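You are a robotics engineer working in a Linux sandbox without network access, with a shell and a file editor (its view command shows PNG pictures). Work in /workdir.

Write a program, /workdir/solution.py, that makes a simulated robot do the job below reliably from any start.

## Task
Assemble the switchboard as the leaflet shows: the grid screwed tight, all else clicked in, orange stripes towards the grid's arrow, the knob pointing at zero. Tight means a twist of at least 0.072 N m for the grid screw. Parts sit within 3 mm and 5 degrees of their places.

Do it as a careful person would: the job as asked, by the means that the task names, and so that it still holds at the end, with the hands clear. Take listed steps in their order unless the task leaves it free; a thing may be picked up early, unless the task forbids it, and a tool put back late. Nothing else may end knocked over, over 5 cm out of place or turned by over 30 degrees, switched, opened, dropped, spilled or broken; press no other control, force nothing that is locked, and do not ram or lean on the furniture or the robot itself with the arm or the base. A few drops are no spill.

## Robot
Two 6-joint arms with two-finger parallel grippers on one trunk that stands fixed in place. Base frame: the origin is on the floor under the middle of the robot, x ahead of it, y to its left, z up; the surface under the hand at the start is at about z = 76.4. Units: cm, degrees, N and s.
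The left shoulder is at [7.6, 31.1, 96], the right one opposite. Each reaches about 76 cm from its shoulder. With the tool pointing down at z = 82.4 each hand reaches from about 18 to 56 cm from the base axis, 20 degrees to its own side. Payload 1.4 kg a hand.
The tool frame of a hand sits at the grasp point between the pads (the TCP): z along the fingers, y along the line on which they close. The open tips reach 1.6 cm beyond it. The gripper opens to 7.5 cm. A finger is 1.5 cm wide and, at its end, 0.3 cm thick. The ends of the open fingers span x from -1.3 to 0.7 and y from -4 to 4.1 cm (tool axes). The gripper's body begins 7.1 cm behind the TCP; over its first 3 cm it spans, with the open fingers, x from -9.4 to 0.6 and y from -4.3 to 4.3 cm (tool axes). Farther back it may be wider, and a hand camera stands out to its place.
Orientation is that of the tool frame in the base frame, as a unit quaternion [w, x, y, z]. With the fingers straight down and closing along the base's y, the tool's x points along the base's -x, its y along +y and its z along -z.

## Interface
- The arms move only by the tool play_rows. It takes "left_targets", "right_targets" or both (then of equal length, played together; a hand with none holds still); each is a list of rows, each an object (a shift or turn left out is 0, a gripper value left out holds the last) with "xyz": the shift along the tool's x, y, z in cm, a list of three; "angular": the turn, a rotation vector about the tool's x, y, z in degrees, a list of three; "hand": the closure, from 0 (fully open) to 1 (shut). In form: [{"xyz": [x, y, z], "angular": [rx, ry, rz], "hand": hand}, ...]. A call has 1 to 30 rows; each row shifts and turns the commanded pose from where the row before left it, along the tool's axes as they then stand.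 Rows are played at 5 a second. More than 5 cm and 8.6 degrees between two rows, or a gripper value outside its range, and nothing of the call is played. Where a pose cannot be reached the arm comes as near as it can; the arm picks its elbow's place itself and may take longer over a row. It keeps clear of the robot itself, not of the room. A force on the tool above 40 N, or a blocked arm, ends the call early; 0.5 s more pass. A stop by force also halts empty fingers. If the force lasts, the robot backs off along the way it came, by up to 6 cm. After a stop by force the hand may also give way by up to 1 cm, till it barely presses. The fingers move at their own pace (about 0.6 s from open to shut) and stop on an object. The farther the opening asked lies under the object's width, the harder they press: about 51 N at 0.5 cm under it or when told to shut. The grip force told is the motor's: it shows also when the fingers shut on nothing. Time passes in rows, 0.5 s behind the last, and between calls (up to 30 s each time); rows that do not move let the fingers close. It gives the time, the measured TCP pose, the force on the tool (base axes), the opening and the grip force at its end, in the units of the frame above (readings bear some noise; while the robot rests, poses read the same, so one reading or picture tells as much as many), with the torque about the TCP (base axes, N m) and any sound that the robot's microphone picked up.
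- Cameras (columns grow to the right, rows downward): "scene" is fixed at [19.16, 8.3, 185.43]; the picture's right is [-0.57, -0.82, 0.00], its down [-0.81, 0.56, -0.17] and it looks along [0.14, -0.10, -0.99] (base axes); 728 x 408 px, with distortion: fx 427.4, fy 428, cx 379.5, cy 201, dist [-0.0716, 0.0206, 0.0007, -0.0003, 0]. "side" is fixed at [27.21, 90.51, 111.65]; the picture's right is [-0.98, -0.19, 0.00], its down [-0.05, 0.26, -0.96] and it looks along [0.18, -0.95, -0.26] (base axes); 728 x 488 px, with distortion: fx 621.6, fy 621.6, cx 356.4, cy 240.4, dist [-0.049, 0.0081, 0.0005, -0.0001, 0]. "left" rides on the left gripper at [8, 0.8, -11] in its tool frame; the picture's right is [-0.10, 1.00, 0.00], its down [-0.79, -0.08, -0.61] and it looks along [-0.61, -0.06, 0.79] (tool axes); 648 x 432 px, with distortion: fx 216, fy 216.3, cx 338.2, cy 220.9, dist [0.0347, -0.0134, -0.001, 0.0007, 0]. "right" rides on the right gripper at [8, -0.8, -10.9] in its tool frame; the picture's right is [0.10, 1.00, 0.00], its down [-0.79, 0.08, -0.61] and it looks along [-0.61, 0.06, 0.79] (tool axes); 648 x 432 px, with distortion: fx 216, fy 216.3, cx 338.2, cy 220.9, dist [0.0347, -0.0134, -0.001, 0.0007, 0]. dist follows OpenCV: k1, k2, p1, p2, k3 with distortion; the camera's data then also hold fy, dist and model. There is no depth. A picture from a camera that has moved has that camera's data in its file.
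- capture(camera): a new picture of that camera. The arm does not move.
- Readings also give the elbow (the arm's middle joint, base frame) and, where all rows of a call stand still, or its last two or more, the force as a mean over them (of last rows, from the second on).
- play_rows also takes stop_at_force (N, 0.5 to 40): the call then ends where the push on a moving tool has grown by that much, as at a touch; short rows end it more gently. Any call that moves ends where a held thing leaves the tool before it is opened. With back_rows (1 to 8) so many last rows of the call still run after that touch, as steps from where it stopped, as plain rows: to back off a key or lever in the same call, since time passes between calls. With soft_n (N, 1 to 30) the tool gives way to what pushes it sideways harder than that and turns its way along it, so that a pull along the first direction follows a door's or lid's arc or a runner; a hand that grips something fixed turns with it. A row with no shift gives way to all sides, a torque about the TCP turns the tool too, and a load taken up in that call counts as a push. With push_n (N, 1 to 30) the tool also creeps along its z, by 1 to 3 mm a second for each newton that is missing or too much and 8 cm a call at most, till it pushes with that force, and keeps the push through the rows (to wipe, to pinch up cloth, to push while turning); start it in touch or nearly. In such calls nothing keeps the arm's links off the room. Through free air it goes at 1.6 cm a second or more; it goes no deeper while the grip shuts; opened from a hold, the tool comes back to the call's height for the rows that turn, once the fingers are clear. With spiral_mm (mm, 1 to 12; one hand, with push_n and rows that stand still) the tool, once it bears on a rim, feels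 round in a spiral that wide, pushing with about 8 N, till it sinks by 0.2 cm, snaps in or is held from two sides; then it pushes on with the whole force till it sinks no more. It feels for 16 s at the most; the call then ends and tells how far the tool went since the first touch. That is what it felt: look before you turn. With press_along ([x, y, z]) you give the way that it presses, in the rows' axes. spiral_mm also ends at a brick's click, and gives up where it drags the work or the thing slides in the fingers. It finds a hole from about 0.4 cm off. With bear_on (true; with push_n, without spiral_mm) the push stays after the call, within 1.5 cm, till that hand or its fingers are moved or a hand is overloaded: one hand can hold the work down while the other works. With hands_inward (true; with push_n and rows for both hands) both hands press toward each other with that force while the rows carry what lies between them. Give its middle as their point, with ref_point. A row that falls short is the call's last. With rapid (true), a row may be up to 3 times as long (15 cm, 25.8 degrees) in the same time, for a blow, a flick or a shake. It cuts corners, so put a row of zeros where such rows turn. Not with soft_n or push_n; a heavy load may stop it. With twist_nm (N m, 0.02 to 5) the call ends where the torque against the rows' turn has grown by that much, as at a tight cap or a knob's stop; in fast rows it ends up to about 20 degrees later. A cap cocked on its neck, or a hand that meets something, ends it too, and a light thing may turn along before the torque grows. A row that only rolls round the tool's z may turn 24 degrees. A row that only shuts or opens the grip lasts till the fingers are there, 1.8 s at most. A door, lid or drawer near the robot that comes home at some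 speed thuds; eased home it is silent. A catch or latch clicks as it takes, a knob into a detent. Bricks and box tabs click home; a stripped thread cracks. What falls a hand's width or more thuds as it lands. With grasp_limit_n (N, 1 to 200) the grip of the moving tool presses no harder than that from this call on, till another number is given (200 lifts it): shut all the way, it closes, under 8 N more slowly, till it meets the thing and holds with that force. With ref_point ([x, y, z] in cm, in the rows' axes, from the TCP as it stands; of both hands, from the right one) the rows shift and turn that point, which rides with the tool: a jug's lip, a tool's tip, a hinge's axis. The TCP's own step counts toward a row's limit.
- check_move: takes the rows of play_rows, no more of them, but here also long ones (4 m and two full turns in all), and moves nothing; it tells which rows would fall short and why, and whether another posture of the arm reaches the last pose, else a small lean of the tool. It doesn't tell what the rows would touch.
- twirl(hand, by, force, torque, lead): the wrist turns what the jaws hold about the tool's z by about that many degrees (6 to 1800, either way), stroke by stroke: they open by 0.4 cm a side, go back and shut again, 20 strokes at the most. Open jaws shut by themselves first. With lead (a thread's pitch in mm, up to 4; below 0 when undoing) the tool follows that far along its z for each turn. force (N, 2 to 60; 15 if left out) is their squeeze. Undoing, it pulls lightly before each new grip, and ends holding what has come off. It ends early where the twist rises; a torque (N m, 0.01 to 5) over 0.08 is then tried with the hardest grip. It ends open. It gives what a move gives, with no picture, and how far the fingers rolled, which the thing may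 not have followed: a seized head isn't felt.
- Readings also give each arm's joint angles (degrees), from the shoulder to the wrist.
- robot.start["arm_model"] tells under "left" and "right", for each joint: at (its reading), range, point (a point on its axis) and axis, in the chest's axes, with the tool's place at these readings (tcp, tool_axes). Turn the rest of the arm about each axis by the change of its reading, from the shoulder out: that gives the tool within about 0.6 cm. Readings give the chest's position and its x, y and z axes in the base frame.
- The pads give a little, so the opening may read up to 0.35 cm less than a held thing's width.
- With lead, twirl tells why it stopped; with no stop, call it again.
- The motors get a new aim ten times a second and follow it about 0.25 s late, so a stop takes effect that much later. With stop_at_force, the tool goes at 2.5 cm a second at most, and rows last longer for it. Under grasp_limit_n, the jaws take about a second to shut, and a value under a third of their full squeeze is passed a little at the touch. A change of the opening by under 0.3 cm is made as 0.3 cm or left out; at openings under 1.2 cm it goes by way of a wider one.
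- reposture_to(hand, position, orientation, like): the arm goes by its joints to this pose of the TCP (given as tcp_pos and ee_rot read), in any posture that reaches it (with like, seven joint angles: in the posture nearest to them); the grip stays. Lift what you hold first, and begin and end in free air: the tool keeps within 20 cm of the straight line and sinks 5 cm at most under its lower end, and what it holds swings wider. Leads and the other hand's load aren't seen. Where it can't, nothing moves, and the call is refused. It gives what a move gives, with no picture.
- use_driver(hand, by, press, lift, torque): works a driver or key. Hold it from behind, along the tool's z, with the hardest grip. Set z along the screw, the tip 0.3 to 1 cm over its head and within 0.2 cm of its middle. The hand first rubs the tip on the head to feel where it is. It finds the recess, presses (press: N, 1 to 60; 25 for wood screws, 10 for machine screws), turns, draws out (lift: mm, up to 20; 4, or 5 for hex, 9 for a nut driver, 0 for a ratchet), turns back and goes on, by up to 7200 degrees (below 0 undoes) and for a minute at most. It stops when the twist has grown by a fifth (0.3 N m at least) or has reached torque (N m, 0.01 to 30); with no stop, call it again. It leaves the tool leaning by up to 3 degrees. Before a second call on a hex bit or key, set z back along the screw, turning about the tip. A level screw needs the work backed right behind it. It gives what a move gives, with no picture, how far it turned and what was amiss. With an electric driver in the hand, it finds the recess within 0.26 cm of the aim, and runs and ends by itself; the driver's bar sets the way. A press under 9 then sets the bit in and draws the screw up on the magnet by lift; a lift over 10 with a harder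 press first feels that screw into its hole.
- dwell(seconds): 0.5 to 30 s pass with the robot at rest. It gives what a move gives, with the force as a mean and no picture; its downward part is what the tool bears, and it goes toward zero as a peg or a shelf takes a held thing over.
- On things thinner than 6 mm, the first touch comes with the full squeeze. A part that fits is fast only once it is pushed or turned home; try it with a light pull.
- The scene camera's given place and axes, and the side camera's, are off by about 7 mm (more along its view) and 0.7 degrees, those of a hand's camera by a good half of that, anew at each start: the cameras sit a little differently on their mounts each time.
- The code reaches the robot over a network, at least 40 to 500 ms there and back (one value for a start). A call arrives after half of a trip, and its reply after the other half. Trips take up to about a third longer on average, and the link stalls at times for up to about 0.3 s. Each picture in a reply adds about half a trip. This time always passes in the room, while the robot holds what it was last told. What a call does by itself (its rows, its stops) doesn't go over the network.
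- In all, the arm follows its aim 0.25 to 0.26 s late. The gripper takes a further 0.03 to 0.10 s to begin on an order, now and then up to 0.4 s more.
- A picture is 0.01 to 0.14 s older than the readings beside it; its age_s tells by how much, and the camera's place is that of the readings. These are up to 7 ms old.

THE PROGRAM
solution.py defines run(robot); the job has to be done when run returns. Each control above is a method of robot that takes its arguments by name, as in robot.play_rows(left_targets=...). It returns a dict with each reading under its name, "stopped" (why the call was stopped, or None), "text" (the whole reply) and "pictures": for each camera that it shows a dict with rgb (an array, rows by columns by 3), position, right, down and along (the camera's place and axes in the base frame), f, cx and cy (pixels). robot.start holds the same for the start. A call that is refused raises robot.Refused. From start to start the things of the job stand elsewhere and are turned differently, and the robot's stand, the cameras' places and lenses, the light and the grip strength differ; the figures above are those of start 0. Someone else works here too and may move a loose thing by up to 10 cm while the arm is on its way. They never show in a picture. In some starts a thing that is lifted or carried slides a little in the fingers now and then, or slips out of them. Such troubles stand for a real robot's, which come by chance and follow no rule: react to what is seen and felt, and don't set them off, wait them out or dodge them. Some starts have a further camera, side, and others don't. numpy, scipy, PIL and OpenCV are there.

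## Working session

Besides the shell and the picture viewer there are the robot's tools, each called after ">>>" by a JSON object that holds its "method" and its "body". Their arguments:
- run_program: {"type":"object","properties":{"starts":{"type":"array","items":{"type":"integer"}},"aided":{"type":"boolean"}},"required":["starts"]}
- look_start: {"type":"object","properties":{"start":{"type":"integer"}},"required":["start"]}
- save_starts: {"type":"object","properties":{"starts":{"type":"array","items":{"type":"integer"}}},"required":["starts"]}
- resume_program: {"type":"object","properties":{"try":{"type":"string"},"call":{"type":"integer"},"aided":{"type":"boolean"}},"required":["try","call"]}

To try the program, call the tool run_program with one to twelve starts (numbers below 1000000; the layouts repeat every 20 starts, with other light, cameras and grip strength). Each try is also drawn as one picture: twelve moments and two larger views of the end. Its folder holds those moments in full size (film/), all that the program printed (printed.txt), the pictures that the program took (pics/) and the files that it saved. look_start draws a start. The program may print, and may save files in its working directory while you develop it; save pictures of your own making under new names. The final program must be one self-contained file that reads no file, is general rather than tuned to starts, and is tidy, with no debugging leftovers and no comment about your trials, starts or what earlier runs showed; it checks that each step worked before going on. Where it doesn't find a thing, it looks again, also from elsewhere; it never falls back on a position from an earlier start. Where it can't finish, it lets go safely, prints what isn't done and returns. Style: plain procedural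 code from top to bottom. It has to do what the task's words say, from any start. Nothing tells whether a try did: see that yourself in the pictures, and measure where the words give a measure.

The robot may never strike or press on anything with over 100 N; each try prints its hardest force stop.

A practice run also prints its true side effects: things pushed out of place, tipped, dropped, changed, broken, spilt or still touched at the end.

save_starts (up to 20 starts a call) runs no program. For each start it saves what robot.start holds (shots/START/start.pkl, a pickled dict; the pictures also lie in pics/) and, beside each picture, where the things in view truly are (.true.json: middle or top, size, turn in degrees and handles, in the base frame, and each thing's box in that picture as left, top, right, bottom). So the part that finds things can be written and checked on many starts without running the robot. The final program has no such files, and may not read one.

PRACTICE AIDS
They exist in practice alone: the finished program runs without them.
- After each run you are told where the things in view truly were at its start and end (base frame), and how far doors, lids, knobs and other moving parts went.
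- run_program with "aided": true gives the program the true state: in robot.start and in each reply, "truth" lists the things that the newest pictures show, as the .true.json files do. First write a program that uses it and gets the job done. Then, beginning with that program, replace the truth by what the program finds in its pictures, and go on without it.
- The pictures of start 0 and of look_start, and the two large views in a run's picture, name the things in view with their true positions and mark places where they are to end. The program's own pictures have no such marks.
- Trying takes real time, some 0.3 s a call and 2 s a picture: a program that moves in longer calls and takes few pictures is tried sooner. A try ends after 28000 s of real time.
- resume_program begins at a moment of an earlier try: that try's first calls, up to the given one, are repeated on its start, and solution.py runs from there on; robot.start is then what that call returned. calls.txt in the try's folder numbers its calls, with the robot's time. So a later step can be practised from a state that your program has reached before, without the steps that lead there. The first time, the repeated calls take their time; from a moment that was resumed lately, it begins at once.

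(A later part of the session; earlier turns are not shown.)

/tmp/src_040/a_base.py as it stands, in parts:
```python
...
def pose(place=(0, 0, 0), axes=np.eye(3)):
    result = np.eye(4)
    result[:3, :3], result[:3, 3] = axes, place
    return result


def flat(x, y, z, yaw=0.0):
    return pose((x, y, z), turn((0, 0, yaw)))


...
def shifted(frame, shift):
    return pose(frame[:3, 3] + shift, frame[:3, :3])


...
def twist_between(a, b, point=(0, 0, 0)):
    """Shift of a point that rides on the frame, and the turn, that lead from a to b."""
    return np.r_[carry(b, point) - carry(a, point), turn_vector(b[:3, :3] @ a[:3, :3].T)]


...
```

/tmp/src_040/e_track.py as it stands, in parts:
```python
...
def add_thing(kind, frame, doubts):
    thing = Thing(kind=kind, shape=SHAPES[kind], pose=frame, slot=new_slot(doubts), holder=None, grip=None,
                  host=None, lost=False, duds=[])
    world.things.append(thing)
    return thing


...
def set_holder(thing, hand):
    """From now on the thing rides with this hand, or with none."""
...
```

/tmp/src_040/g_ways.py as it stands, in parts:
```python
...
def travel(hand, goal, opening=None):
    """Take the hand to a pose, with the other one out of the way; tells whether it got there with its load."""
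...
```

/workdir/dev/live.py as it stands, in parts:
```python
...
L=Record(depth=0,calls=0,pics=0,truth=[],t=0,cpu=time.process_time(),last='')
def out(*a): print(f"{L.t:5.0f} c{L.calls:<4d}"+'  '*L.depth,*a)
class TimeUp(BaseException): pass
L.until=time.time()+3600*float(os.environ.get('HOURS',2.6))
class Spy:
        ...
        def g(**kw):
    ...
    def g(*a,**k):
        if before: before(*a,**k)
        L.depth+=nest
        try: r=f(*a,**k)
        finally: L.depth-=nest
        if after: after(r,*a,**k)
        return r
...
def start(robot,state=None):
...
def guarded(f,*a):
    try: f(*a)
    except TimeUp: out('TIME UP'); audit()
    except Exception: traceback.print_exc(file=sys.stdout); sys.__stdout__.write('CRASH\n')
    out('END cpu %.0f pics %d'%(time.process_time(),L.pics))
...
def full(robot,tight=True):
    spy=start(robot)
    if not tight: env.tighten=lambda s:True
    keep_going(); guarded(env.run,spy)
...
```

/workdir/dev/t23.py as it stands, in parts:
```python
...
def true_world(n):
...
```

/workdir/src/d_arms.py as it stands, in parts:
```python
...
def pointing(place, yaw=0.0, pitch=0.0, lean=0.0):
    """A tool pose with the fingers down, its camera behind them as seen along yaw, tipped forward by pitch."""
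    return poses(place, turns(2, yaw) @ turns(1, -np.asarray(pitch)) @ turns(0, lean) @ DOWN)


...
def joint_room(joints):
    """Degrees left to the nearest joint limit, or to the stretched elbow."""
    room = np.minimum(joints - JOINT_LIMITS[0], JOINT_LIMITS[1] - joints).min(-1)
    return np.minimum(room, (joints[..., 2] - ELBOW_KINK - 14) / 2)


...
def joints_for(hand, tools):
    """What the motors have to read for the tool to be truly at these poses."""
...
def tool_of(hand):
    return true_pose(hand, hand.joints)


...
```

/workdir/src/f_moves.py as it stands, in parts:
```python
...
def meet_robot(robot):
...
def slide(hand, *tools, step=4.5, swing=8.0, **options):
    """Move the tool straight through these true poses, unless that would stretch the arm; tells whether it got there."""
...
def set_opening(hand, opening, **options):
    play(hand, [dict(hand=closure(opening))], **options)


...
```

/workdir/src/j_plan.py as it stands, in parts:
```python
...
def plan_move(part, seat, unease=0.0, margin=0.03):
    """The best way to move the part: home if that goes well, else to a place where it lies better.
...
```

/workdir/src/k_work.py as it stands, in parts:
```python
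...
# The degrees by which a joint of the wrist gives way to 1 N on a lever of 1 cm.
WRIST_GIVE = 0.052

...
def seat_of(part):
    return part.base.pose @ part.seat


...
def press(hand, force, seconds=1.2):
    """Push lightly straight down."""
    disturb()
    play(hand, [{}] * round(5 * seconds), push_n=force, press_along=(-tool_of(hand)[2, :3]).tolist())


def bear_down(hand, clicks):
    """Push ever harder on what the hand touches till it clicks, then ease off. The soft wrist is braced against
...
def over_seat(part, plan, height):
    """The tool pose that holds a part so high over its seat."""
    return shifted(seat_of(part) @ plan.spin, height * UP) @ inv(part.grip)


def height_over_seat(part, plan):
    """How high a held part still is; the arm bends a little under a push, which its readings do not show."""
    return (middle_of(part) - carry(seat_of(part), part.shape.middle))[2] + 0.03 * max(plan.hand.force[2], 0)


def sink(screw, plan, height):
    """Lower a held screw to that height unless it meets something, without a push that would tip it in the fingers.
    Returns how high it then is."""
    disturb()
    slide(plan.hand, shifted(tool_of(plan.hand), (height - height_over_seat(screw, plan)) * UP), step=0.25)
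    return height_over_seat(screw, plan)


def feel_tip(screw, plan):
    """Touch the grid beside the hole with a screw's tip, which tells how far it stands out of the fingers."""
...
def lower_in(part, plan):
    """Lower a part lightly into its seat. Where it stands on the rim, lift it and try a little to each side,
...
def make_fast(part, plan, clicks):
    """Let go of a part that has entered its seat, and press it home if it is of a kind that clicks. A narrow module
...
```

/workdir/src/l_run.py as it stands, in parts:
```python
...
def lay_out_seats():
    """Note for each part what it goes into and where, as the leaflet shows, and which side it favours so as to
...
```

```bash
cd /workdir/dev; cat fake.py | head -40; python3 -c "import pyflakes" ; python3 -c "import pylint"
```

```text
# a kinematic stand-in for the robot, for checking planning code without the simulator
from xp import *
class Fake:
    class Refused(Exception): pass
    def __init__(s,n):
        s.start=pickle.load(open(f'/workdir/shots/{n}/start.pkl','rb')); s.start['truth']=start_truth(n); s.r=dict(s.start); s.r['text']=''; s.r['stopped']=None; s.rows=0
    def play_rows(s,**kw):
        r=dict(s.r)
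        for h in('left','right'):
            T=pose(r[h+'_tcp_pos'],quat(r[h+'_ee_rot']))
            for row in kw.get(h+'_targets',[]):
                assert norm(row.get('xyz',0))<=5 and norm(row.get('angular',0))<=8.6
                T=T@pose(row.get('xyz',(0,0,0)),turn(row.get('angular',(0,0,0)))); r['time']=round(r['time']+.2,1)
                if 'hand' in row: r[h+'_width']=7.5*(1-row['hand'])
            r[h+'_tcp_pos']=T[:3,3]; r[h+'_ee_rot']=np.roll(Rotation.from_matrix(T[:3,:3]).as_quat(),1)
        r['time']+=.5; s.r=r; return r
def fresh(n):
    world.hands.clear(); world.things.clear(); world.doubt=np.zeros((0,0)); meet_robot(Fake(n)); return world.handsTraceback (most recent call last):
  File "<string>", line 1, in <module>
    import pyflakes
ModuleNotFoundError: No module named 'pyflakes'
Traceback (most recent call last):
  File "<string>", line 1, in <module>
    import pylint
ModuleNotFoundError: No module named 'pylint'
```

```bash
cd /workdir; cat > dev/lint.py <<'E'
# undefined and unused global names, long lines
import sys,glob,ast,builtins,symtable,re
src=open(sys.argv[1]).read() if len(sys.argv)>1 else '\n'.join(open(f).read() for f in sorted(glob.glob('/workdir/src/*.py')))
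top=symtable.symtable(src,'x','exec'); defined={s.get_name() for s in top.get_symbols() if s.is_assigned() or s.is_imported() or s.is_namespace()}
used={s.get_name() for s in top.get_symbols() if s.is_referenced()}
def walk(t):
    for c in t.get_children():
        for s in c.get_symbols():
            if s.is_global() and s.is_referenced(): used.add(s.get_name())
            if s.is_local() and not s.is_referenced() and not s.get_name().startswith(('_','.')) and not any(s.get_name() in g.get_frees() for g in c.get_children() if hasattr(g,'get_frees')): print('unused local',c.get_name(),s.get_name())
        walk(c)
walk(top)
print('undefined',used-defined-set(dir(builtins))); print('unused',defined-used-{'run'}); print('lines',src.count('\n'),'over 130:',sum(len(l)>130 for l in src.split('\n')))
E
python3 dev/lint.py; cat > solution.py <<'E'
import sys; sys.path.insert(0,'/workdir/dev')
from live import *
def go(spy):
    meet_robot(spy); h=world.hands[0]
    for k in('box','grid'): add_thing(k,flat(0,0,0),np.ones(6)).lost=True
    def box():
        spy.capture(camera='scene'); b=[x for x in L.truth if x['name']=='surface box']
        return np.array(b[0]['centre']) if b else None
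    c=box(); out('box',c); set_opening(h,0); h.parked=False
    for i,(yaw,pitch,lean) in enumerate([(-30,32,0),(-30,0,0),(-100,35,0),(-100,-10,0),(-120,12,25)]):
        t=pointing(np.r_[c[:2],77.6+2.0],yaw,pitch,lean)
        if joint_room(joints_for(h,t))<2 or not travel(h,shifted(t,5*UP)): continue
        slide(h,t); env.press(h,4,1.6); env.press(h,4); env.bear_down(h,0)
        slide(h,shifted(tool_of(h),3*UP),shifted(tool_of(h),9*UP))
        n=box(); c=c if n is None else n; out('box',n)
def run(robot):
    spy=start(robot); f=env.play
    def p(h,rows,**k):
        r=f(h,rows,**k)
        if k.get('push_n',0)>4 or k.get('push_n')==3: out('   ',k['push_n'],h.force.round(),twist_between(L.tool,tool_of(h),(0,0,1.3)))
        return r
    env.play=p; guarded(go,spy)
E
```

```text
unused local prism z0
unused local prism z1
unused local rounded_bar half_y
unused local rounded_bar sign
unused local rounded_bar radius
unused local rounded_bar end
unused local rounded_bar way
unused local make_shapes top
unused local finger_shape side
unused local wrist_levers joints
unused local wrist_levers steps
unused local scenery but
unused local along_edges spacing
unused local lifted_joints height
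unused local lifted_joints inward
unused local sweep hand
unused local route end
unused local skin_of body
unused local skin_of outside
unused local best_poses doubts
unused local fit_outline others
unused local screw_misfit shifts
unused local screw_misfit fat
unused local screw_misfit sunk
unused local offers_at least
unused local things_of kinds
unused local find_in fineness
unused local find_in kinds
unused local seek board
unused local seek x
unused local inspect stride
unused local faces_right evidences
unused local grips_of cost
unused local grips_of final
unused local grips_of more
unused local grips_of free
unused local onward_costs grips
unused local approach_of least
unused local plan_move places
unused local plan_move least
undefined set()
unused {'ALONG_X', 'ALONG_Z', 'AGAINST_Z'}
lines 2566 over 130: 14
```

>>> {"method": "run_program", "body": {"starts": [7], "aided": true}}

```text
start 7: the program ran to its end; ended at 98 s after 63 calls; force stops 0; side effects: none; picture: runs/042_start7/film.png
truly, at the start (base frame, cm): surface box middle [39.5, 7.0, 79.1], turned -90.0 degrees; module grid middle [53.0, 31.5, 78.8], turned -90.0 degrees; grid screw middle [58.5, 2.2, 78.1], turned -90.0 degrees; grid screw middle [58.5, -2.2, 78.1], turned -90.0 degrees; rocker switch module middle [38.0, 22.0, 79.0], turned -90.0 degrees; rocker switch module middle [38.0, 27.8, 79.0], turned -90.0 degrees; rocker switch module middle [38.0, 33.6, 79.0], turned -90.0 degrees; rocker switch module middle [38.0, 39.4, 79.0], turned -90.0 degrees; red indicator module middle [25.9, -22.6, 78.1], turned 180.0 degrees; black fuse module middle [26.1, -8.4, 78.1], turned -164.0 degrees; three-pin module middle [40.7, -27.9, 78.7], turned -64.0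 degrees; fan regulator module middle [35.7, -9.4, 79.1], turned 154.0 degrees; regulator knob middle [31.1, -15.7, 78.1], turned 168.0 degrees; face plate middle [53.5, -18.5, 78.7], turned -90.0 degrees; switchboard kit board middle [45.0, 7.0, 77.2], turned -90.0 degrees; cross screwdriver middle [52.5, 6.9, 78.8], turned -90.0 degrees
truly, at the end (base frame, cm): surface box middle [40.9, 6.0, 79.1], turned -89.0 degrees; module grid middle [53.0, 31.5, 78.8], turned -90.0 degrees; grid screw middle [58.5, 2.2, 78.1], turned -90.0 degrees; grid screw middle [58.5, -2.2, 78.1], turned -90.0 degrees; rocker switch module middle [38.0, 22.0, 79.0], turned -90.0 degrees; rocker switch module middle [38.0, 27.8, 79.0], turned -90.0 degrees; rocker switch module middle [38.0, 33.6, 79.0], turned -90.0 degrees; rocker switch module middle [38.0, 39.4, 79.0], turned -90.0 degrees; red indicator module middle [25.9, -22.6, 78.1], turned 180.0 degrees; black fuse module middle [26.1, -8.4, 78.1], turned -164.0 degrees; three-pin module middle [40.7, -27.9, 78.7], turned -64.0 degrees; fan regulator module middle [35.7, -9.4, 79.1], turned 154.0 degrees; regulator knob middle [31.1, -15.7, 78.1], turned 168.0 degrees; face plate middle [53.5, -18.5, 78.7], turned -90.0 degrees; switchboard kit board middle [45.0, 7.0, 77.2], turned -90.0 degrees; cross screwdriver middle [52.5, 6.9, 78.8], turned -89.0 degrees
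```

```bash
cd /workdir; d=$(ls -d runs/* | tail -1); cut -c1-200 $d/log.txt
```

```text
    0 c1    box [39.5  7.  79.1]
    8 c5    press 4 lev [-10.  -0.  -0.] drift 0.35 bend 0.9 F 3 dz -1.18
   10 c6    press 4 lev [-10.  -0.  -0.] drift 0.00 bend 0.0 F 5 dz 0.00
   12 c7        10 [-2.  1. 11.] [ 0.11  0.   -0.14  0.01 -0.37  0.02]
   14 c8        19 [-2.  1. 18.] [-0.08  0.24 -0.29  0.58  0.48  0.14]
   16 c9        30 [-4.  2. 29.] [-0.59  0.55 -1.02  1.5   1.57  0.08]
   20 c12       3 [-0.  0.  4.] [ 0.28 -0.06 -0.03 -0.22 -0.68  0.09]
   20 c12   bear no calls 6 lev [-10.  -0.  -0.] drift 0.29 bend 0.7 F 4 dz -0.03
   21 c14   box [40.   6.6 79.1]
   27 c17   press 4 lev [ 4.  1. -0.] drift 0.04 bend 0.1 F 4 dz -0.38
   29 c18   press 4 lev [ 4.  1. -0.] drift 0.00 bend 0.0 F 5 dz 0.00
   31 c19       10 [ 1. -0. 11.] [-0.04 -0.07 -0.07  0.11 -0.03 -0.  ]
   33 c20       19 [-2.  1. 18.] [ 0.   -0.03 -0.16  0.05 -0.25 -0.  ]
   34 c21       30 [-3.  2. 30.] [ 0.   -0.03 -0.3   0.22 -0.06 -0.  ]
   47 c30       3 [ 1. -0.  7.] [-0.02 -0.06 -0.02  0.05 -0.25 -0.11]
   47 c30   bear no calls 12 lev [ 4.  1. -0.] drift 0.06 bend 0.3 F 7 dz -0.02
   48 c32   box [40.   6.6 79.1]
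   56 c35   press 4 lev [-4.  6.  0.] drift 0.12 bend 0.5 F 4 dz -0.68
   58 c36   press 4 lev [-4.  7.  0.] drift 0.00 bend 0.0 F 5 dz 0.00
   59 c37       10 [-1.  2. 11.] [-0.02  0.05 -0.09  0.09  0.12  0.13]
   61 c38       19 [-2.  2. 18.] [-0.01  0.19 -0.19  0.6   0.12  0.28]
   63 c39       30 [-3.  2. 27.] [-0.24  0.54 -0.71  1.76  0.58  0.7 ]
   73 c46       3 [-1.  1.  5.] [ 0.05 -0.14  0.02 -0.69  0.04 -0.08]
   73 c46   bear no calls 10 lev [-4.  7.  0.] drift 0.15 bend 0.7 F 5 dz 0.02
   74 c48   box [40.1  6.5 79.1]
   76 c49   said: left hand out of reach, approached as far as the arm can: row 6 (row 6: the arm would meet the other arm; short by 0.1 cm and 8.0 degrees)
   77 c50   said: left hand out of reach, approached as far as the arm can: row 1 (row 1: the arm would meet the other arm; short by 0.2 cm and 5.0 degrees)
   78 c51   said: left hand out of reach, approached as far as the arm can: row 1 (row 1: the arm would meet the other arm; short by 0.2 cm and 5.0 degrees)
   79 c52   said: left hand out of reach, approached as far as the arm can: row 1 (row 1: the arm would meet the other arm; short by 0.6 cm and 7.0 degrees)
   82 c53   said: the left forearm leant on something, up to 4 N
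   86 c55   press 4 lev [-11.  -2.   2.] drift 0.73 bend 1.6 F 2 dz -1.33
   88 c56   press 4 lev [-12.  -2.   2.] drift 0.05 bend 0.2 F 5 dz -0.04
   89 c57       10 [-1.  0.  9.] [-0.09  0.05 -0.1   0.16  0.18 -0.17]
   91 c58       19 [-2.  0. 18.] [-0.32  0.22 -0.35  0.79  0.53 -0.27]
   93 c59       30 [-5.  2. 31.] [-0.79  0.67 -1.1   1.95  1.8  -0.22]
   96 c61       3 [-1.  0.  5.] [ 0.21 -0.08  0.02 -0.18 -1.01 -0.29]
   96 c61   bear no calls 5 lev [-12.  -2.   2.] drift 0.22 bend 1.1 F 5 dz 0.02
   98 c63   box [40.9  6.  79.1]
   98 c63   END cpu 1 pics 5
```

```bash
cd /workdir; sed -i 's/^WRIST_GIVE = 0.052/WRIST_GIVE = 0.047/' src/k_work.py; sed -i "s/'HOURS',2.6/'HOURS',2.7/" dev/live.py; cat > solution.py <<'E'
import sys; sys.path.insert(0,'/workdir/dev')
from live import *
def run(robot): full(robot)
E
cd dev; python3 - <<'E'
from t23 import *
import env
true_world(7); box,grid=the('box')[0],the('grid')[0]; lay_out_seats(); put(grid,seat_of(grid),SEATED); grid.host=box
s=the('screw')[0]; p=plan_move(s,seat_of(s)); h=p.hand; travel(h,s.pose@p.grip,2); set_holder(s,h); h.held_width=.8
travel(h,over_seat(s,p,3)); feel_tip(s,p); print(lower_in(s,p),height_over_seat(s,p)); env.look=lambda h,*a:None; env.box_shows=lambda v:True
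print(make_fast(s,p,0),s.host.kind)
for k in('rocker','regulator'):
    s=the(k)[0]; p=plan_move(s,seat_of(s)); h=p.hand; travel(h,s.pose@p.grip,5); set_holder(s,h); h.held_width=4.6
    travel(h,over_seat(s,p,3)); print(lower_in(s,p)); env.off_seat=lambda p:(0,0); print(make_fast(s,p,0),world.undone)
E
```

```text
True 0.04999697304141648
True grid
False
True ['the rocker stands in its seat but was not heard to click']
False
True ['the rocker stands in its seat but was not heard to click', 'the regulator stands in its seat but was not heard to click']
```

>>> {"method": "run_program", "body": {"starts": [20,21,23,24,28,29,35,39,26,30,31,36], "aided": true}}

```text
start 20: the program ran to its end; ended at 1720 s after 1103 calls; force stops 0; side effects: none; picture: runs/043_start20/film.png
truly, at the start (base frame, cm): surface box middle [44.5, 7.0, 79.1], turned -90.0 degrees; module grid middle [58.0, 31.5, 78.8], turned -90.0 degrees; grid screw middle [63.5, 2.2, 78.1], turned -90.0 degrees; grid screw middle [63.5, -2.2, 78.1], turned -90.0 degrees; rocker switch module middle [43.0, 22.0, 79.0], turned -90.0 degrees; rocker switch module middle [43.0, 27.8, 79.0], turned -90.0 degrees; rocker switch module middle [43.0, 33.6, 79.0], turned -90.0 degrees; rocker switch module middle [43.0, 39.4, 79.0], turned -90.0 degrees; red indicator module middle [32.1, -28.2, 78.3], turned 180.0 degrees; black fuse module middle [38.6, -22.4, 78.5], turned -3.0 degrees; three-pin module middle [28.7, -17.8, 77.8], turned 57.0 degrees; fan regulator module middle [46.2, -22.0, 79.1], turned -90.0 degrees; regulator knob middle [46.6, -14.4, 78.1], turned -170.0 degrees; face plate middle [58.5, -18.5, 78.7], turned -90.0 degrees; switchboard kit board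 middle [50.0, 7.0, 77.2], turned -90.0 degrees; cross screwdriver middle [57.5, 6.9, 78.8], turned -90.0 degrees
truly, at the end (base frame, cm): surface box middle [45.4, 7.6, 79.1], turned -84.0 degrees; module grid middle [45.3, 7.6, 81.1], turned -84.0 degrees; grid screw middle [46.2, -0.2, 80.5], turned 15.0 degrees; grid screw middle [35.9, -8.3, 77.6], turned -158.0 degrees; rocker switch module middle [48.7, 13.2, 81.2], turned -84.0 degrees; rocker switch module middle [48.9, 10.6, 81.2], turned -84.0 degrees; rocker switch module middle [49.2, 8.0, 81.2], turned -84.0 degrees; rocker switch module middle [49.4, 5.4, 81.2], turned -84.0 degrees; red indicator module middle [49.7, 2.8, 81.1], turned 96.0 degrees; black fuse module middle [41.5, 7.2, 81.2], turned -84.0 degrees; three-pin module middle [41.0, 11.1, 80.9], turned -84.0 degrees; fan regulator module middle [41.8, 3.4, 81.4], turned -84.0 degrees; regulator knob middle [41.8, 3.4, 83.2], turned -84.0 degrees; face plate middle [45.3, 7.6, 81.8], turned -84.0 degrees; yellow t-shirt middle [37.6, -57.8, 77.5], its own corners (two of the hem, then the upper outer ends) [[48.6, -55.0, 77.7], [48.5, -62.5, 77.2], [40.6, -64.4, 77.3], [40.6, -51.4, 77.5]], the middle of its top edge [48.8, -57.3, 77.3], 29% lying open; switchboard kit board middle [50.0, 7.0, 77.2], turned -90.0 degrees
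truly, parts that move: right tool box catch turns from 0 (shut) to 100 (open) degrees: 0 at the start, 0 to 0 on the way, 0 at the end

start 21: the program ran to its end; ended at 3967 s after 1941 calls; force stops 4, the hardest at 51 N; side effects: tape measure was pushed out of place; picture: runs/043_start21/film.png
truly, at the start (base frame, cm): surface box middle [39.5, 7.0, 79.1], turned -90.0 degrees; module grid middle [53.0, 31.5, 78.8], turned -90.0 degrees; grid screw middle [63.3, 3.8, 76.7], turned 156.0 degrees; grid screw middle [58.5, -2.2, 78.1], turned -90.0 degrees; rocker switch module middle [38.0, 22.0, 79.0], turned -90.0 degrees; rocker switch module middle [38.0, 27.8, 79.0], turned -90.0 degrees; rocker switch module middle [38.0, 33.6, 79.0], turned -90.0 degrees; rocker switch module middle [38.0, 39.4, 79.0], turned -90.0 degrees; red indicator module middle [39.6, -28.4, 78.5], turned -123.0 degrees; black fuse module middle [26.7, -20.5, 78.2], turned -180.0 degrees; three-pin module middle [24.6, -12.2, 77.8], turned 7.0 degrees; fan regulator module middle [41.2, -22.0, 79.1], turned -90.0 degrees; regulator knob middle [41.0, -10.5, 78.1], turned -90.0 degrees; face plate middle [53.5, -18.5, 78.7], turned -90.0 degrees; switchboard kit board middle [45.0, 7.0, 77.2], turned -90.0 degrees; cross screwdriver middle [52.5, 6.9, 78.8], turned -90.0 degrees
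truly, at the end (base frame, cm): surface box middle [26.4, 32.5, 79.0], turned 3.0 degrees; module grid middle [26.1, 32.5, 80.9], turned 3.0 degrees; grid screw middle [38.4, 9.5, 77.6], turned 83.0 degrees; grid screw middle [18.5, 32.1, 80.2], turned 143.0 degrees; rocker switch module middle [20.6, 36.2, 81.3], turned 3.0 degrees; rocker switch module middle [23.3, 36.2, 80.8], turned 3.0 degrees; rocker switch module middle [25.9, 36.4, 81.0], turned 3.0 degrees; rocker switch module middle [28.5, 36.5, 81.2], turned 3.0 degrees; red indicator module middle [31.1, 36.7, 81.4], turned 3.0 degrees; black fuse module middle [26.4, 28.6, 81.0], turned -177.0 degrees; three-pin module middle [34.5, 15.4, 78.7], turned -106.0 degrees; fan regulator module middle [30.2, 28.8, 81.6], turned 3.0 degrees; regulator knob middle [30.1, 28.8, 83.4], turned 2.0 degrees; face plate middle [71.4, -19.4, 78.3], turned -72.0 degrees; yellow t-shirt middle [32.6, -57.8, 77.5], its own corners (two of the hem, then the upper outer ends) [[43.6, -55.0, 77.7], [43.5, -62.5, 77.2], [35.6, -64.4, 77.3], [35.6, -51.4, 77.5]], the middle of its top edge [43.8, -57.3, 77.3], 29% lying open; right tool box catch middle [58.8, -57.7, 89.6], turned to 0.0 degrees (shut 0.0, open 100.0)
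truly, parts that move: right tool box catch turns from 0 (shut) to 100 (open) degrees: 0 at the start, 0 to 0 on the way, 0 at the end

start 23: the program ran to its end; ended at 1309 s after 798 calls; force stops 0; side effects: none; picture: runs/043_start23/film.png
truly, at the start (base frame, cm): surface box middle [39.5, 2.0, 79.1], turned -90.0 degrees; module grid middle [53.0, 26.5, 78.8], turned -90.0 degrees; grid screw middle [58.5, -2.8, 78.1], turned -90.0 degrees; grid screw middle [62.7, -11.0, 77.2], turned -62.0 degrees; rocker switch module middle [38.0, 17.0, 79.0], turned -90.0 degrees; rocker switch module middle [38.0, 22.8, 79.0], turned -90.0 degrees; rocker switch module middle [38.0, 28.6, 79.0], turned -90.0 degrees; rocker switch module middle [38.0, 34.4, 79.0], turned -90.0 degrees; red indicator module middle [26.5, -14.4, 78.2], turned 180.0 degrees; black fuse module middle [31.3, -21.6, 78.5], turned 144.0 degrees; three-pin module middle [32.6, -29.6, 78.7], turned -84.0 degrees; fan regulator module middle [39.5, -25.4, 79.1], turned -95.0 degrees; regulator knob middle [39.8, -18.9, 78.1], turned -14.0 degrees; face plate middle [53.5, -23.5, 78.7], turned -90.0 degrees; switchboard kit board middle [45.0, 2.0, 77.2], turned -90.0 degrees; cross screwdriver middle [52.5, 2.0, 78.8], turned -90.0 degrees
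truly, at the end (base frame, cm): surface box middle [39.6, 2.4, 79.1], turned -90.0 degrees; module grid middle [39.6, 2.5, 81.1], turned -90.0 degrees; grid screw middle [39.6, 10.2, 80.5], turned 41.0 degrees; grid screw middle [33.5, -12.6, 77.6], turned -71.0 degrees; rocker switch module middle [43.5, 7.7, 81.3], turned -90.0 degrees; rocker switch module middle [43.5, 5.1, 81.2], turned -90.0 degrees; rocker switch module middle [43.4, 2.5, 81.2], turned -90.0 degrees; rocker switch module middle [43.4, -0.1, 81.3], turned -90.0 degrees; red indicator module middle [43.5, -2.7, 81.2], turned 90.0 degrees; black fuse module middle [35.6, 2.5, 81.2], turned 90.0 degrees; three-pin module middle [35.7, 6.4, 80.9], turned -90.0 degrees; fan regulator module middle [35.6, -1.4, 81.4], turned -90.0 degrees; regulator knob middle [35.6, -1.4, 83.2], turned -90.0 degrees; face plate middle [39.6, 2.5, 81.8], turned -90.0 degrees; yellow t-shirt middle [32.7, -62.7, 77.5], its own corners (two of the hem, then the upper outer ends) [[43.6, -60.0, 77.7], [43.5, -67.5, 77.2], [35.6, -69.4, 77.3], [35.6, -56.4, 77.5]], the middle of its top edge [43.8, -62.3, 77.3], 29% lying open; right tool box catch middle [58.8, -62.7, 89.6], turned to 0.0 degrees (shut 0.0, open 100.0)
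truly, parts that move: right tool box catch turns from 0 (shut) to 100 (open) degrees: 0 at the start, 0 to 0 on the way, 0 at the end

start 24: the program ran to its end; ended at 1525 s after 830 calls; force stops 0; side effects: none; picture: runs/043_start24/film.png
truly, at the start (base frame, cm): surface box middle [34.8, 7.4, 79.1], turned -90.0 degrees; module grid middle [48.1, 32.0, 78.8], turned -90.0 degrees; grid screw middle [53.9, 2.7, 78.1], turned -90.0 degrees; grid screw middle [53.9, -1.7, 78.1], turned -90.0 degrees; rocker switch module middle [33.2, 22.3, 79.0], turned -90.0 degrees; rocker switch module middle [33.2, 28.1, 79.0], turned -90.0 degrees; rocker switch module middle [33.1, 33.9, 79.0], turned -90.0 degrees; rocker switch module middle [33.1, 39.7, 79.0], turned -90.0 degrees; red indicator module middle [19.9, -7.5, 77.6], turned 25.0 degrees; black fuse module middle [19.6, -15.1, 77.6], turned -155.0 degrees; three-pin module middle [18.4, -24.4, 77.8], turned 91.0 degrees; fan regulator module middle [36.8, -21.6, 79.1], turned -90.0 degrees; regulator knob middle [26.0, -15.6, 78.1], turned 100.0 degrees; face plate middle [49.1, -18.0, 78.7], turned -90.0 degrees; switchboard kit board middle [40.3, 7.4, 77.2], turned -90.0 degrees; cross screwdriver middle [47.8, 7.4, 78.8], turned -89.0 degrees
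truly, at the end (base frame, cm): surface box middle [35.0, 7.8, 79.1], turned -89.0 degrees; module grid middle [35.1, 7.8, 81.1], turned -89.0 degrees; grid screw middle [33.6, -7.1, 77.6], turned 18.0 degrees; grid screw middle [29.0, -7.2, 77.6], turned 19.0 degrees; rocker switch module middle [38.9, 13.0, 81.2], turned -89.0 degrees; rocker switch module middle [39.0, 10.4, 81.2], turned -89.0 degrees; rocker switch module middle [39.0, 7.8, 81.2], turned -89.0 degrees; rocker switch module middle [39.0, 5.2, 81.2], turned -89.0 degrees; red indicator module middle [39.1, 2.6, 81.1], turned -89.0 degrees; black fuse module middle [31.2, 7.7, 81.2], turned 91.0 degrees; three-pin module middle [31.1, 11.6, 80.9], turned -89.0 degrees; fan regulator module middle [31.2, 3.8, 81.4], turned -89.0 degrees; regulator knob middle [31.2, 3.8, 83.2], turned -89.0 degrees; face plate middle [35.1, 7.8, 81.8], turned -89.0 degrees; yellow t-shirt middle [27.7, -57.7, 77.5], its own corners (two of the hem, then the upper outer ends) [[38.6, -55.0, 77.7], [38.5, -62.5, 77.2], [30.6, -64.4, 77.3], [30.6, -51.4, 77.5]], the middle of its top edge [38.8, -57.3, 77.3], 29% lying open; right tool box catch middle [53.8, -57.7, 89.6], turned to 0.0 degrees (shut 0.0, open 100.0)
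truly, parts that move: right tool box catch turns from 0 (shut) to 100 (open) degrees: 0 at the start, 0 to 0 on the way, 0 at the end

start 28: the program ran to its end; ended at 1640 s after 1098 calls; force stops 0; side effects: none; picture: runs/043_start28/film.png
truly, at the start (base frame, cm): surface box middle [39.5, -13.0, 79.1], turned -90.0 degrees; module grid middle [53.0, 11.5, 78.8], turned -90.0 degrees; grid screw middle [63.0, -14.7, 77.2], turned -21.0 degrees; grid screw middle [63.8, -21.9, 77.1], turned 79.0 degrees; rocker switch module middle [38.0, 2.0, 79.0], turned -90.0 degrees; rocker switch module middle [38.0, 7.8, 79.0], turned -90.0 degrees; rocker switch module middle [38.0, 13.6, 79.0], turned -90.0 degrees; rocker switch module middle [38.0, 19.4, 79.0], turned -90.0 degrees; red indicator module middle [34.0, -33.6, 78.5], turned 139.0 degrees; black fuse module middle [34.1, -43.8, 78.5], turned -16.0 degrees; three-pin module middle [25.7, -40.1, 78.3], turned -59.0 degrees; fan regulator module middle [41.2, -42.0, 79.1], turned -90.0 degrees; regulator knob middle [40.1, -32.8, 78.1], turned 34.0 degrees; face plate middle [53.5, -38.5, 78.7], turned -90.0 degrees; switchboard kit board middle [45.0, -13.0, 77.2], turned -90.0 degrees; cross screwdriver middle [52.5, -13.1, 78.8], turned -90.0 degrees
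truly, at the end (base frame, cm): surface box middle [39.1, -12.2, 79.1], turned -86.0 degrees; module grid middle [39.2, -12.1, 81.1], turned -86.0 degrees; grid screw middle [32.9, 4.6, 77.6], turned -51.0 degrees; grid screw middle [39.7, -19.9, 80.5], turned 53.0 degrees; rocker switch module middle [42.7, -6.7, 81.2], turned -87.0 degrees; rocker switch module middle [42.9, -9.3, 81.2], turned -87.0 degrees; rocker switch module middle [43.1, -11.9, 81.2], turned -87.0 degrees; rocker switch module middle [43.3, -14.5, 81.3], turned -86.0 degrees; red indicator module middle [43.5, -17.1, 81.1], turned 94.0 degrees; black fuse module middle [35.4, -12.4, 81.1], turned 94.0 degrees; three-pin module middle [35.1, -8.5, 80.9], turned -86.0 degrees; fan regulator module middle [35.6, -16.3, 81.4], turned -86.0 degrees; regulator knob middle [35.6, -16.3, 83.2], turned -86.0 degrees; face plate middle [39.2, -12.1, 81.8], turned -86.0 degrees; switchboard kit board middle [45.0, -13.0, 77.2], turned -90.0 degrees; cross screwdriver middle [52.5, -13.0, 78.8], turned -89.0 degrees

start 29: the program ran to its end; ended at 1689 s after 1004 calls; force stops 0; side effects: none; picture: runs/043_start29/film.png
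truly, at the start (base frame, cm): surface box middle [44.5, 2.0, 79.1], turned -90.0 degrees; module grid middle [58.0, 26.5, 78.8], turned -90.0 degrees; grid screw middle [67.3, -4.6, 77.2], turned -45.0 degrees; grid screw middle [63.5, -7.2, 78.1], turned -90.0 degrees; rocker switch module middle [43.0, 17.0, 79.0], turned -90.0 degrees; rocker switch module middle [43.0, 22.8, 79.0], turned -90.0 degrees; rocker switch module middle [43.0, 28.6, 79.0], turned -90.0 degrees; rocker switch module middle [43.0, 34.4, 79.0], turned -90.0 degrees; red indicator module middle [37.1, -23.6, 78.5], turned 84.0 degrees; black fuse module middle [31.2, -29.7, 78.2], turned -180.0 degrees; three-pin module middle [30.0, -20.2, 77.8], turned -80.0 degrees; fan regulator module middle [45.6, -24.6, 79.1], turned 81.0 degrees; regulator knob middle [39.8, -13.9, 78.1], turned -154.0 degrees; face plate middle [58.5, -23.5, 78.7], turned -90.0 degrees; yellow t-shirt middle [37.6, -62.8, 77.5], its own corners (two of the hem, then the upper outer ends) [[48.6, -60.0, 77.7], [48.5, -67.5, 77.2], [40.6, -69.4, 77.3], [40.6, -56.4, 77.5]], the middle of its top edge [48.8, -62.3, 77.3], 29% lying open; switchboard kit board middle [50.0, 2.0, 77.2], turned -90.0 degrees
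truly, at the end (base frame, cm): surface box middle [46.2, 3.3, 79.1], turned -89.0 degrees; module grid middle [46.3, 3.3, 81.1], turned -89.0 degrees; grid screw middle [46.1, 11.1, 80.5], turned 151.0 degrees; grid screw middle [63.5, -7.2, 78.1], turned -90.0 degrees; rocker switch module middle [50.1, 8.5, 81.2], turned -89.0 degrees; rocker switch module middle [50.1, 5.9, 81.2], turned -89.0 degrees; rocker switch module middle [50.2, 3.3, 81.2], turned -89.0 degrees; rocker switch module middle [50.2, 0.7, 81.2], turned -88.0 degrees; red indicator module middle [50.4, -1.9, 81.0], turned -89.0 degrees; black fuse module middle [42.4, 3.2, 81.2], turned 91.0 degrees; three-pin module middle [42.4, 7.1, 80.9], turned -89.0 degrees; fan regulator module middle [42.5, -0.7, 81.4], turned -89.0 degrees; regulator knob middle [42.5, -0.7, 83.2], turned -89.0 degrees; face plate middle [46.3, 3.3, 81.8], turned -89.0 degrees; yellow t-shirt middle [37.6, -62.8, 77.5], its own corners (two of the hem, then the upper outer ends) [[48.6, -60.0, 77.7], [48.5, -67.5, 77.2], [40.6, -69.4, 77.3], [40.6, -56.4, 77.5]], the middle of its top edge [48.8, -62.3, 77.3], 29% lying open
truly, parts that move: right tool box catch turns from 0 (shut) to 100 (open) degrees: 0 at the start, 0 to 0 on the way, 0 at the end

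start 35: the program ran to its end; ended at 1685 s after 1117 calls; force stops 0; side effects: none; picture: runs/043_start35/film.png
truly, at the start (base frame, cm): surface box middle [49.5, -13.0, 79.1], turned -90.0 degrees; module grid middle [63.0, 11.5, 78.8], turned -90.0 degrees; grid screw middle [71.7, -17.4, 77.6], turned 55.0 degrees; grid screw middle [67.9, -26.5, 77.6], turned -89.0 degrees; rocker switch module middle [48.0, 2.0, 79.0], turned -90.0 degrees; rocker switch module middle [48.0, 7.8, 79.0], turned -90.0 degrees; rocker switch module middle [48.0, 13.6, 79.0], turned -90.0 degrees; rocker switch module middle [48.0, 19.4, 79.0], turned -90.0 degrees; red indicator module middle [38.7, -43.7, 78.5], turned 179.0 degrees; black fuse module middle [49.9, -37.2, 78.5], turned 76.0 degrees; three-pin module middle [34.8, -33.0, 77.8], turned 2.0 degrees; fan regulator module middle [50.6, -45.1, 79.1], turned 78.0 degrees; regulator knob middle [51.2, -28.4, 78.1], turned -115.0 degrees; face plate middle [63.5, -38.5, 78.7], turned -90.0 degrees; switchboard kit board middle [55.0, -13.0, 77.2], turned -90.0 degrees; cross screwdriver middle [62.5, -13.1, 78.8], turned -90.0 degrees
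truly, at the end (base frame, cm): surface box middle [49.3, -12.3, 79.1], turned -89.0 degrees; module grid middle [49.4, -12.4, 81.1], turned -89.0 degrees; grid screw middle [41.6, 0.8, 77.6], turned -7.0 degrees; grid screw middle [41.7, 4.1, 77.6], turned 99.0 degrees; rocker switch module middle [53.2, -7.1, 81.2], turned -89.0 degrees; rocker switch module middle [53.3, -9.7, 81.2], turned -88.0 degrees; rocker switch module middle [53.4, -12.3, 81.3], turned -89.0 degrees; rocker switch module middle [53.4, -14.9, 81.3], turned -88.0 degrees; red indicator module middle [53.5, -17.5, 81.1], turned 91.0 degrees; black fuse module middle [45.6, -12.5, 81.1], turned 91.0 degrees; three-pin module middle [45.4, -8.6, 80.9], turned -89.0 degrees; fan regulator module middle [45.6, -16.4, 81.4], turned -89.0 degrees; regulator knob middle [45.6, -16.4, 83.2], turned -88.0 degrees; face plate middle [49.4, -12.4, 81.8], turned -89.0 degrees; switchboard kit board middle [55.0, -13.0, 77.2], turned -90.0 degrees
truly, parts that move: right tool box catch turns from 0 (shut) to 100 (open) degrees: 0 at the start, 0 to 0 on the way, 0 at the end

start 39: the program ran to its end; ended at 1703 s after 1082 calls; force stops 0; side effects: none; picture: runs/043_start39/film.png
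truly, at the start (base frame, cm): surface box middle [33.2, 7.7, 79.1], turned -88.0 degrees; module grid middle [46.0, 32.6, 78.8], turned -88.0 degrees; grid screw middle [56.4, 3.6, 77.2], turned 74.0 degrees; grid screw middle [57.7, -1.9, 76.7], turned -49.0 degrees; rocker switch module middle [31.3, 22.7, 79.0], turned -88.0 degrees; rocker switch module middle [31.1, 28.5, 79.0], turned -88.0 degrees; rocker switch module middle [31.0, 34.3, 79.0], turned -88.0 degrees; rocker switch module middle [30.8, 40.1, 79.0], turned -88.0 degrees; red indicator module middle [19.1, -22.4, 77.9], turned 172.0 degrees; black fuse module middle [34.8, -18.4, 78.5], turned 40.0 degrees; three-pin module middle [30.8, -28.3, 78.7], turned -16.0 degrees; fan regulator module middle [34.6, -10.4, 79.1], turned 24.0 degrees; regulator knob middle [26.5, -6.5, 78.1], turned 44.0 degrees; face plate middle [47.9, -17.4, 78.7], turned -88.0 degrees; switchboard kit board middle [38.7, 7.9, 77.2], turned -88.0 degrees; cross screwdriver middle [46.2, 8.0, 78.8], turned -88.0 degrees
truly, at the end (base frame, cm): surface box middle [32.4, 7.5, 79.1], turned -87.0 degrees; module grid middle [32.5, 7.5, 81.1], turned -87.0 degrees; grid screw middle [42.2, 28.6, 77.6], turned -19.0 degrees; grid screw middle [40.6, -4.7, 77.6], turned 105.0 degrees; rocker switch module middle [34.1, 22.0, 79.0], turned -49.0 degrees; rocker switch module middle [36.2, 12.9, 81.2], turned -87.0 degrees; rocker switch module middle [36.3, 10.3, 81.2], turned -87.0 degrees; rocker switch module middle [36.4, 7.7, 81.3], turned -87.0 degrees; red indicator module middle [32.3, 24.1, 78.8], turned 129.0 degrees; black fuse module middle [28.6, 7.3, 81.1], turned 93.0 degrees; three-pin module middle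 [28.4, 11.2, 80.9], turned -87.0 degrees; fan regulator module middle [28.8, 3.4, 81.4], turned -87.0 degrees; regulator knob middle [28.8, 3.4, 83.2], turned -87.0 degrees; face plate middle [32.5, 7.5, 81.8], turned -87.0 degrees; yellow t-shirt middle [27.6, -57.8, 77.5], its own corners (two of the hem, then the upper outer ends) [[38.6, -55.0, 77.7], [38.5, -62.5, 77.2], [30.6, -64.4, 77.3], [30.6, -51.4, 77.5]], the middle of its top edge [38.8, -57.3, 77.3], 29% lying open; right tool box catch middle [53.8, -57.7, 89.6], turned to 0.0 degrees (shut 0.0, open 100.0)
truly, parts that move: right tool box catch turns from 0 (shut) to 100 (open) degrees: 0 at the start, 0 to 0 on the way, 0 at the end

start 26: the program ran to its end; ended at 1749 s after 994 calls; force stops 0; side effects: none; picture: runs/043_start26/film.png
truly, at the start (base frame, cm): surface box middle [39.5, 2.0, 79.1], turned -90.0 degrees; module grid middle [53.0, 26.5, 78.8], turned -90.0 degrees; grid screw middle [63.1, -5.7, 77.2], turned -33.0 degrees; rocker switch module middle [38.0, 17.0, 79.0], turned -90.0 degrees; rocker switch module middle [38.0, 22.8, 79.0], turned -90.0 degrees; rocker switch module middle [38.0, 28.6, 79.0], turned -90.0 degrees; rocker switch module middle [38.0, 34.4, 79.0], turned -90.0 degrees; red indicator module middle [26.0, -27.2, 78.1], turned 170.0 degrees; black fuse module middle [24.0, -14.4, 77.6], turned -113.0 degrees; three-pin module middle [33.5, -27.0, 78.7], turned -90.0 degrees; fan regulator module middle [40.3, -29.1, 79.1], turned 69.0 degrees; regulator knob middle [36.6, -12.5, 78.1], turned 26.0 degrees; face plate middle [53.5, -23.5, 78.7], turned -90.0 degrees; switchboard kit board middle [45.0, 2.0,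 77.2], turned -90.0 degrees; cross screwdriver middle [52.5, 1.9, 78.8], turned -90.0 degrees
truly, at the end (base frame, cm): surface box middle [39.4, 2.7, 79.1], turned -88.0 degrees; module grid middle [39.4, 2.8, 81.1], turned -88.0 degrees; grid screw middle [32.4, -12.2, 77.6], turned -151.0 degrees; rocker switch module middle [43.2, 8.1, 81.3], turned -88.0 degrees; rocker switch module middle [43.3, 5.5, 81.2], turned -88.0 degrees; rocker switch module middle [43.3, 2.9, 81.2], turned -88.0 degrees; rocker switch module middle [43.4, 0.3, 81.2], turned -88.0 degrees; red indicator module middle [43.5, -2.3, 81.0], turned -89.0 degrees; black fuse module middle [35.5, 2.7, 81.1], turned 92.0 degrees; three-pin module middle [35.4, 6.6, 80.9], turned -88.0 degrees; fan regulator module middle [35.6, -1.2, 81.4], turned -88.0 degrees; regulator knob middle [35.6, -1.2, 83.2], turned -87.0 degrees; face plate middle [39.4, 2.8, 81.8], turned -88.0 degrees; yellow t-shirt middle [32.6, -62.8, 77.5], its own corners (two of the hem, then the upper outer ends) [[43.6, -60.0, 77.7], [43.5, -67.5, 77.2], [35.6, -69.4, 77.3], [35.6, -56.4, 77.5]], the middle of its top edge [43.8, -62.3, 77.3], 29% lying open; right tool box catch middle [58.8, -62.7, 89.6], turned to 0.0 degrees (shut 0.0, open 100.0)
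truly, parts that move: right tool box catch turns from 0 (shut) to 100 (open) degrees: 0 at the start, 0 to 0 on the way, 0 at the end

start 30: the program ran to its end; ended at 1753 s after 1109 calls; force stops 0; side effects: none; picture: runs/043_start30/film.png
truly, at the start (base frame, cm): surface box middle [39.5, -13.0, 79.1], turned -90.0 degrees; module grid middle [53.0, 11.5, 78.8], turned -90.0 degrees; grid screw middle [63.7, -19.5, 77.1], turned -1.0 degrees; rocker switch module middle [38.0, 2.0, 79.0], turned -90.0 degrees; rocker switch module middle [38.0, 7.8, 79.0], turned -90.0 degrees; rocker switch module middle [38.0, 13.6, 79.0], turned -90.0 degrees; rocker switch module middle [38.0, 19.4, 79.0], turned -90.0 degrees; red indicator module middle [29.8, -26.9, 78.5], turned 171.0 degrees; black fuse module middle [29.4, -35.1, 78.5], turned -56.0 degrees; three-pin module middle [32.6, -43.9, 78.7], turned -104.0 degrees; fan regulator module middle [41.2, -45.8, 79.1], turned -74.0 degrees; regulator knob middle [41.0, -30.5, 78.1], turned -90.0 degrees; face plate middle [53.5, -38.5, 78.7], turned -90.0 degrees; switchboard kit board middle [45.0, -13.0, 77.2], turned -90.0 degrees; cross screwdriver middle [52.5, -13.1, 78.8], turned -90.0 degrees
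truly, at the end (base frame, cm): surface box middle [39.5, -12.0, 79.1], turned -86.0 degrees; module grid middle [39.5, -11.9, 81.1], turned -86.0 degrees; grid screw middle [32.1, 5.6, 77.6], turned -80.0 degrees; grid screw middle [32.1, 2.4, 77.6], turned -4.0 degrees; rocker switch module middle [43.1, -6.5, 81.2], turned -86.0 degrees; rocker switch module middle [43.3, -9.1, 81.2], turned -86.0 degrees; rocker switch module middle [43.5, -11.7, 81.2], turned -86.0 degrees; rocker switch module middle [43.6, -14.3, 81.2], turned -87.0 degrees; red indicator module middle [43.8, -16.9, 81.0], turned -87.0 degrees; black fuse module middle [35.7, -12.2, 81.1], turned 94.0 degrees; three-pin module middle [35.4, -8.3, 80.9], turned -86.0 degrees; fan regulator module middle [35.9, -16.1, 81.4], turned -86.0 degrees; regulator knob middle [35.9, -16.1, 83.2], turned -86.0 degrees; face plate middle [39.5, -11.9, 81.8], turned -86.0 degrees; switchboard kit board middle [45.1, -13.0, 77.2], turned -90.0 degrees; cross screwdriver middle [52.6, -13.0, 78.8], turned -89.0 degrees

start 31: the program ran to its end; ended at 1838 s after 970 calls; force stops 0; side effects: none; picture: runs/043_start31/film.png
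truly, at the start (base frame, cm): surface box middle [34.5, 7.0, 79.1], turned -90.0 degrees; module grid middle [48.0, 31.5, 78.8], turned -90.0 degrees; grid screw middle [53.5, 2.2, 78.1], turned -90.0 degrees; grid screw middle [55.9, 0.8, 77.6], turned 121.0 degrees; rocker switch module middle [33.0, 22.0, 79.0], turned -90.0 degrees; rocker switch module middle [33.0, 27.8, 79.0], turned -90.0 degrees; rocker switch module middle [33.0, 33.6, 79.0], turned -90.0 degrees; rocker switch module middle [33.0, 39.4, 79.0], turned -90.0 degrees; red indicator module middle [21.7, -27.6, 78.2], turned 180.0 degrees; black fuse module middle [32.7, -28.8, 78.5], turned 108.0 degrees; three-pin module middle [23.9, -14.6, 78.7], turned -9.0 degrees; fan regulator module middle [36.2, -22.0, 79.1], turned -90.0 degrees; regulator knob middle [33.2, -12.3, 78.1], turned -70.0 degrees; face plate middle [48.5, -18.5, 78.7], turned -90.0 degrees; switchboard kit board middle [40.0, 7.0, 77.2], turned -90.0 degrees; cross screwdriver middle [47.5, 6.9, 78.8], turned -90.0 degrees
truly, at the end (base frame, cm): surface box middle [35.1, 7.2, 79.1], turned -84.0 degrees; module grid middle [35.2, 7.3, 81.1], turned -84.0 degrees; grid screw middle [35.9, -0.5, 80.5], turned -112.0 degrees; grid screw middle [38.6, 15.2, 81.2], turned -156.0 degrees; rocker switch module middle [38.5, 12.9, 81.3], turned -84.0 degrees; rocker switch module middle [38.8, 10.3, 81.3], turned -84.0 degrees; rocker switch module middle [39.1, 7.7, 81.3], turned -84.0 degrees; rocker switch module middle [39.4, 5.1, 81.2], turned -84.0 degrees; red indicator module middle [39.6, 2.6, 81.0], turned -84.0 degrees; black fuse module middle [31.3, 6.9, 81.2], turned 96.0 degrees; three-pin module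 middle [30.9, 10.8, 80.9], turned -84.0 degrees; fan regulator module middle [31.7, 3.0, 81.4], turned -84.0 degrees; regulator knob middle [31.7, 3.0, 83.2], turned -89.0 degrees; face plate middle [35.2, 7.3, 81.8], turned -84.0 degrees; yellow t-shirt middle [27.6, -57.8, 77.5], its own corners (two of the hem, then the upper outer ends) [[38.6, -55.0, 77.7], [38.5, -62.5, 77.2], [30.6, -64.4, 77.3], [30.6, -51.4, 77.5]], the middle of its top edge [38.8, -57.3, 77.3], 29% lying open; right tool box catch middle [53.8, -57.7, 89.6], turned to 0.0 degrees (shut 0.0, open 100.0)
truly, parts that move: right tool box catch turns from 0 (shut) to 100 (open) degrees: 0 at the start, 0 to 0 on the way, 0 at the end

start 36: the program ran to its end; ended at 1334 s after 812 calls; force stops 0; side effects: none; picture: runs/043_start36/film.png
truly, at the start (base frame, cm): surface box middle [33.0, -11.7, 79.1], turned -87.0 degrees; module grid middle [45.1, 13.5, 78.8], turned -87.0 degrees; grid screw middle [55.8, -21.6, 77.6], turned 64.0 degrees; grid screw middle [52.2, -24.1, 77.6], turned -132.0 degrees; rocker switch module middle [30.6, 3.1, 79.0], turned -87.0 degrees; rocker switch module middle [30.3, 8.9, 79.0], turned -87.0 degrees; rocker switch module middle [30.0, 14.7, 79.0], turned -87.0 degrees; rocker switch module middle [29.7, 20.5, 79.0], turned -87.0 degrees; red indicator module middle [20.7, -32.5, 78.1], turned -158.0 degrees; black fuse module middle [31.1, -28.0, 78.5], turned -1.0 degrees; three-pin module middle [24.1, -42.8, 78.7], turned 54.0 degrees; fan regulator module middle [36.3, -40.6, 79.1], turned -87.0 degrees; regulator knob middle [35.0, -33.8, 78.1], turned 3.0 degrees; face plate middle [48.4, -36.4, 78.7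], turned -87.0 degrees; switchboard kit board middle [38.5, -11.4, 77.2], turned -87.0 degrees; cross screwdriver middle [46.0, -11.1, 78.8], turned -86.0 degrees
truly, at the end (base frame, cm): surface box middle [33.0, -11.2, 79.1], turned -85.0 degrees; module grid middle [33.1, -11.3, 81.1], turned -85.0 degrees; grid screw middle [55.8, -21.6, 77.6], turned 64.0 degrees; grid screw middle [36.8, 4.0, 77.6], turned -117.0 degrees; rocker switch module middle [36.6, -5.8, 81.2], turned -85.0 degrees; rocker switch module middle [36.8, -8.4, 81.2], turned -85.0 degrees; rocker switch module middle [37.0, -11.0, 81.2], turned -85.0 degrees; rocker switch module middle [37.2, -13.6, 81.2], turned -86.0 degrees; red indicator module middle [37.4, -16.1, 81.1], turned 94.0 degrees; black fuse module middle [29.2, -11.6, 81.1], turned 95.0 degrees; three-pin module middle [28.9, -7.7, 80.9], turned -85.0 degrees; fan regulator module middle [29.5, -15.5, 81.4], turned -85.0 degrees; regulator knob middle [29.5, -15.5, 83.2], turned -86.0 degrees; face plate middle [33.1, -11.3, 81.8], turned -85.0 degrees; switchboard kit board middle [38.5, -11.4, 77.2], turned -87.0 degrees; cross screwdriver middle [45.2, -11.4, 78.8], turned -93.0 degrees
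```

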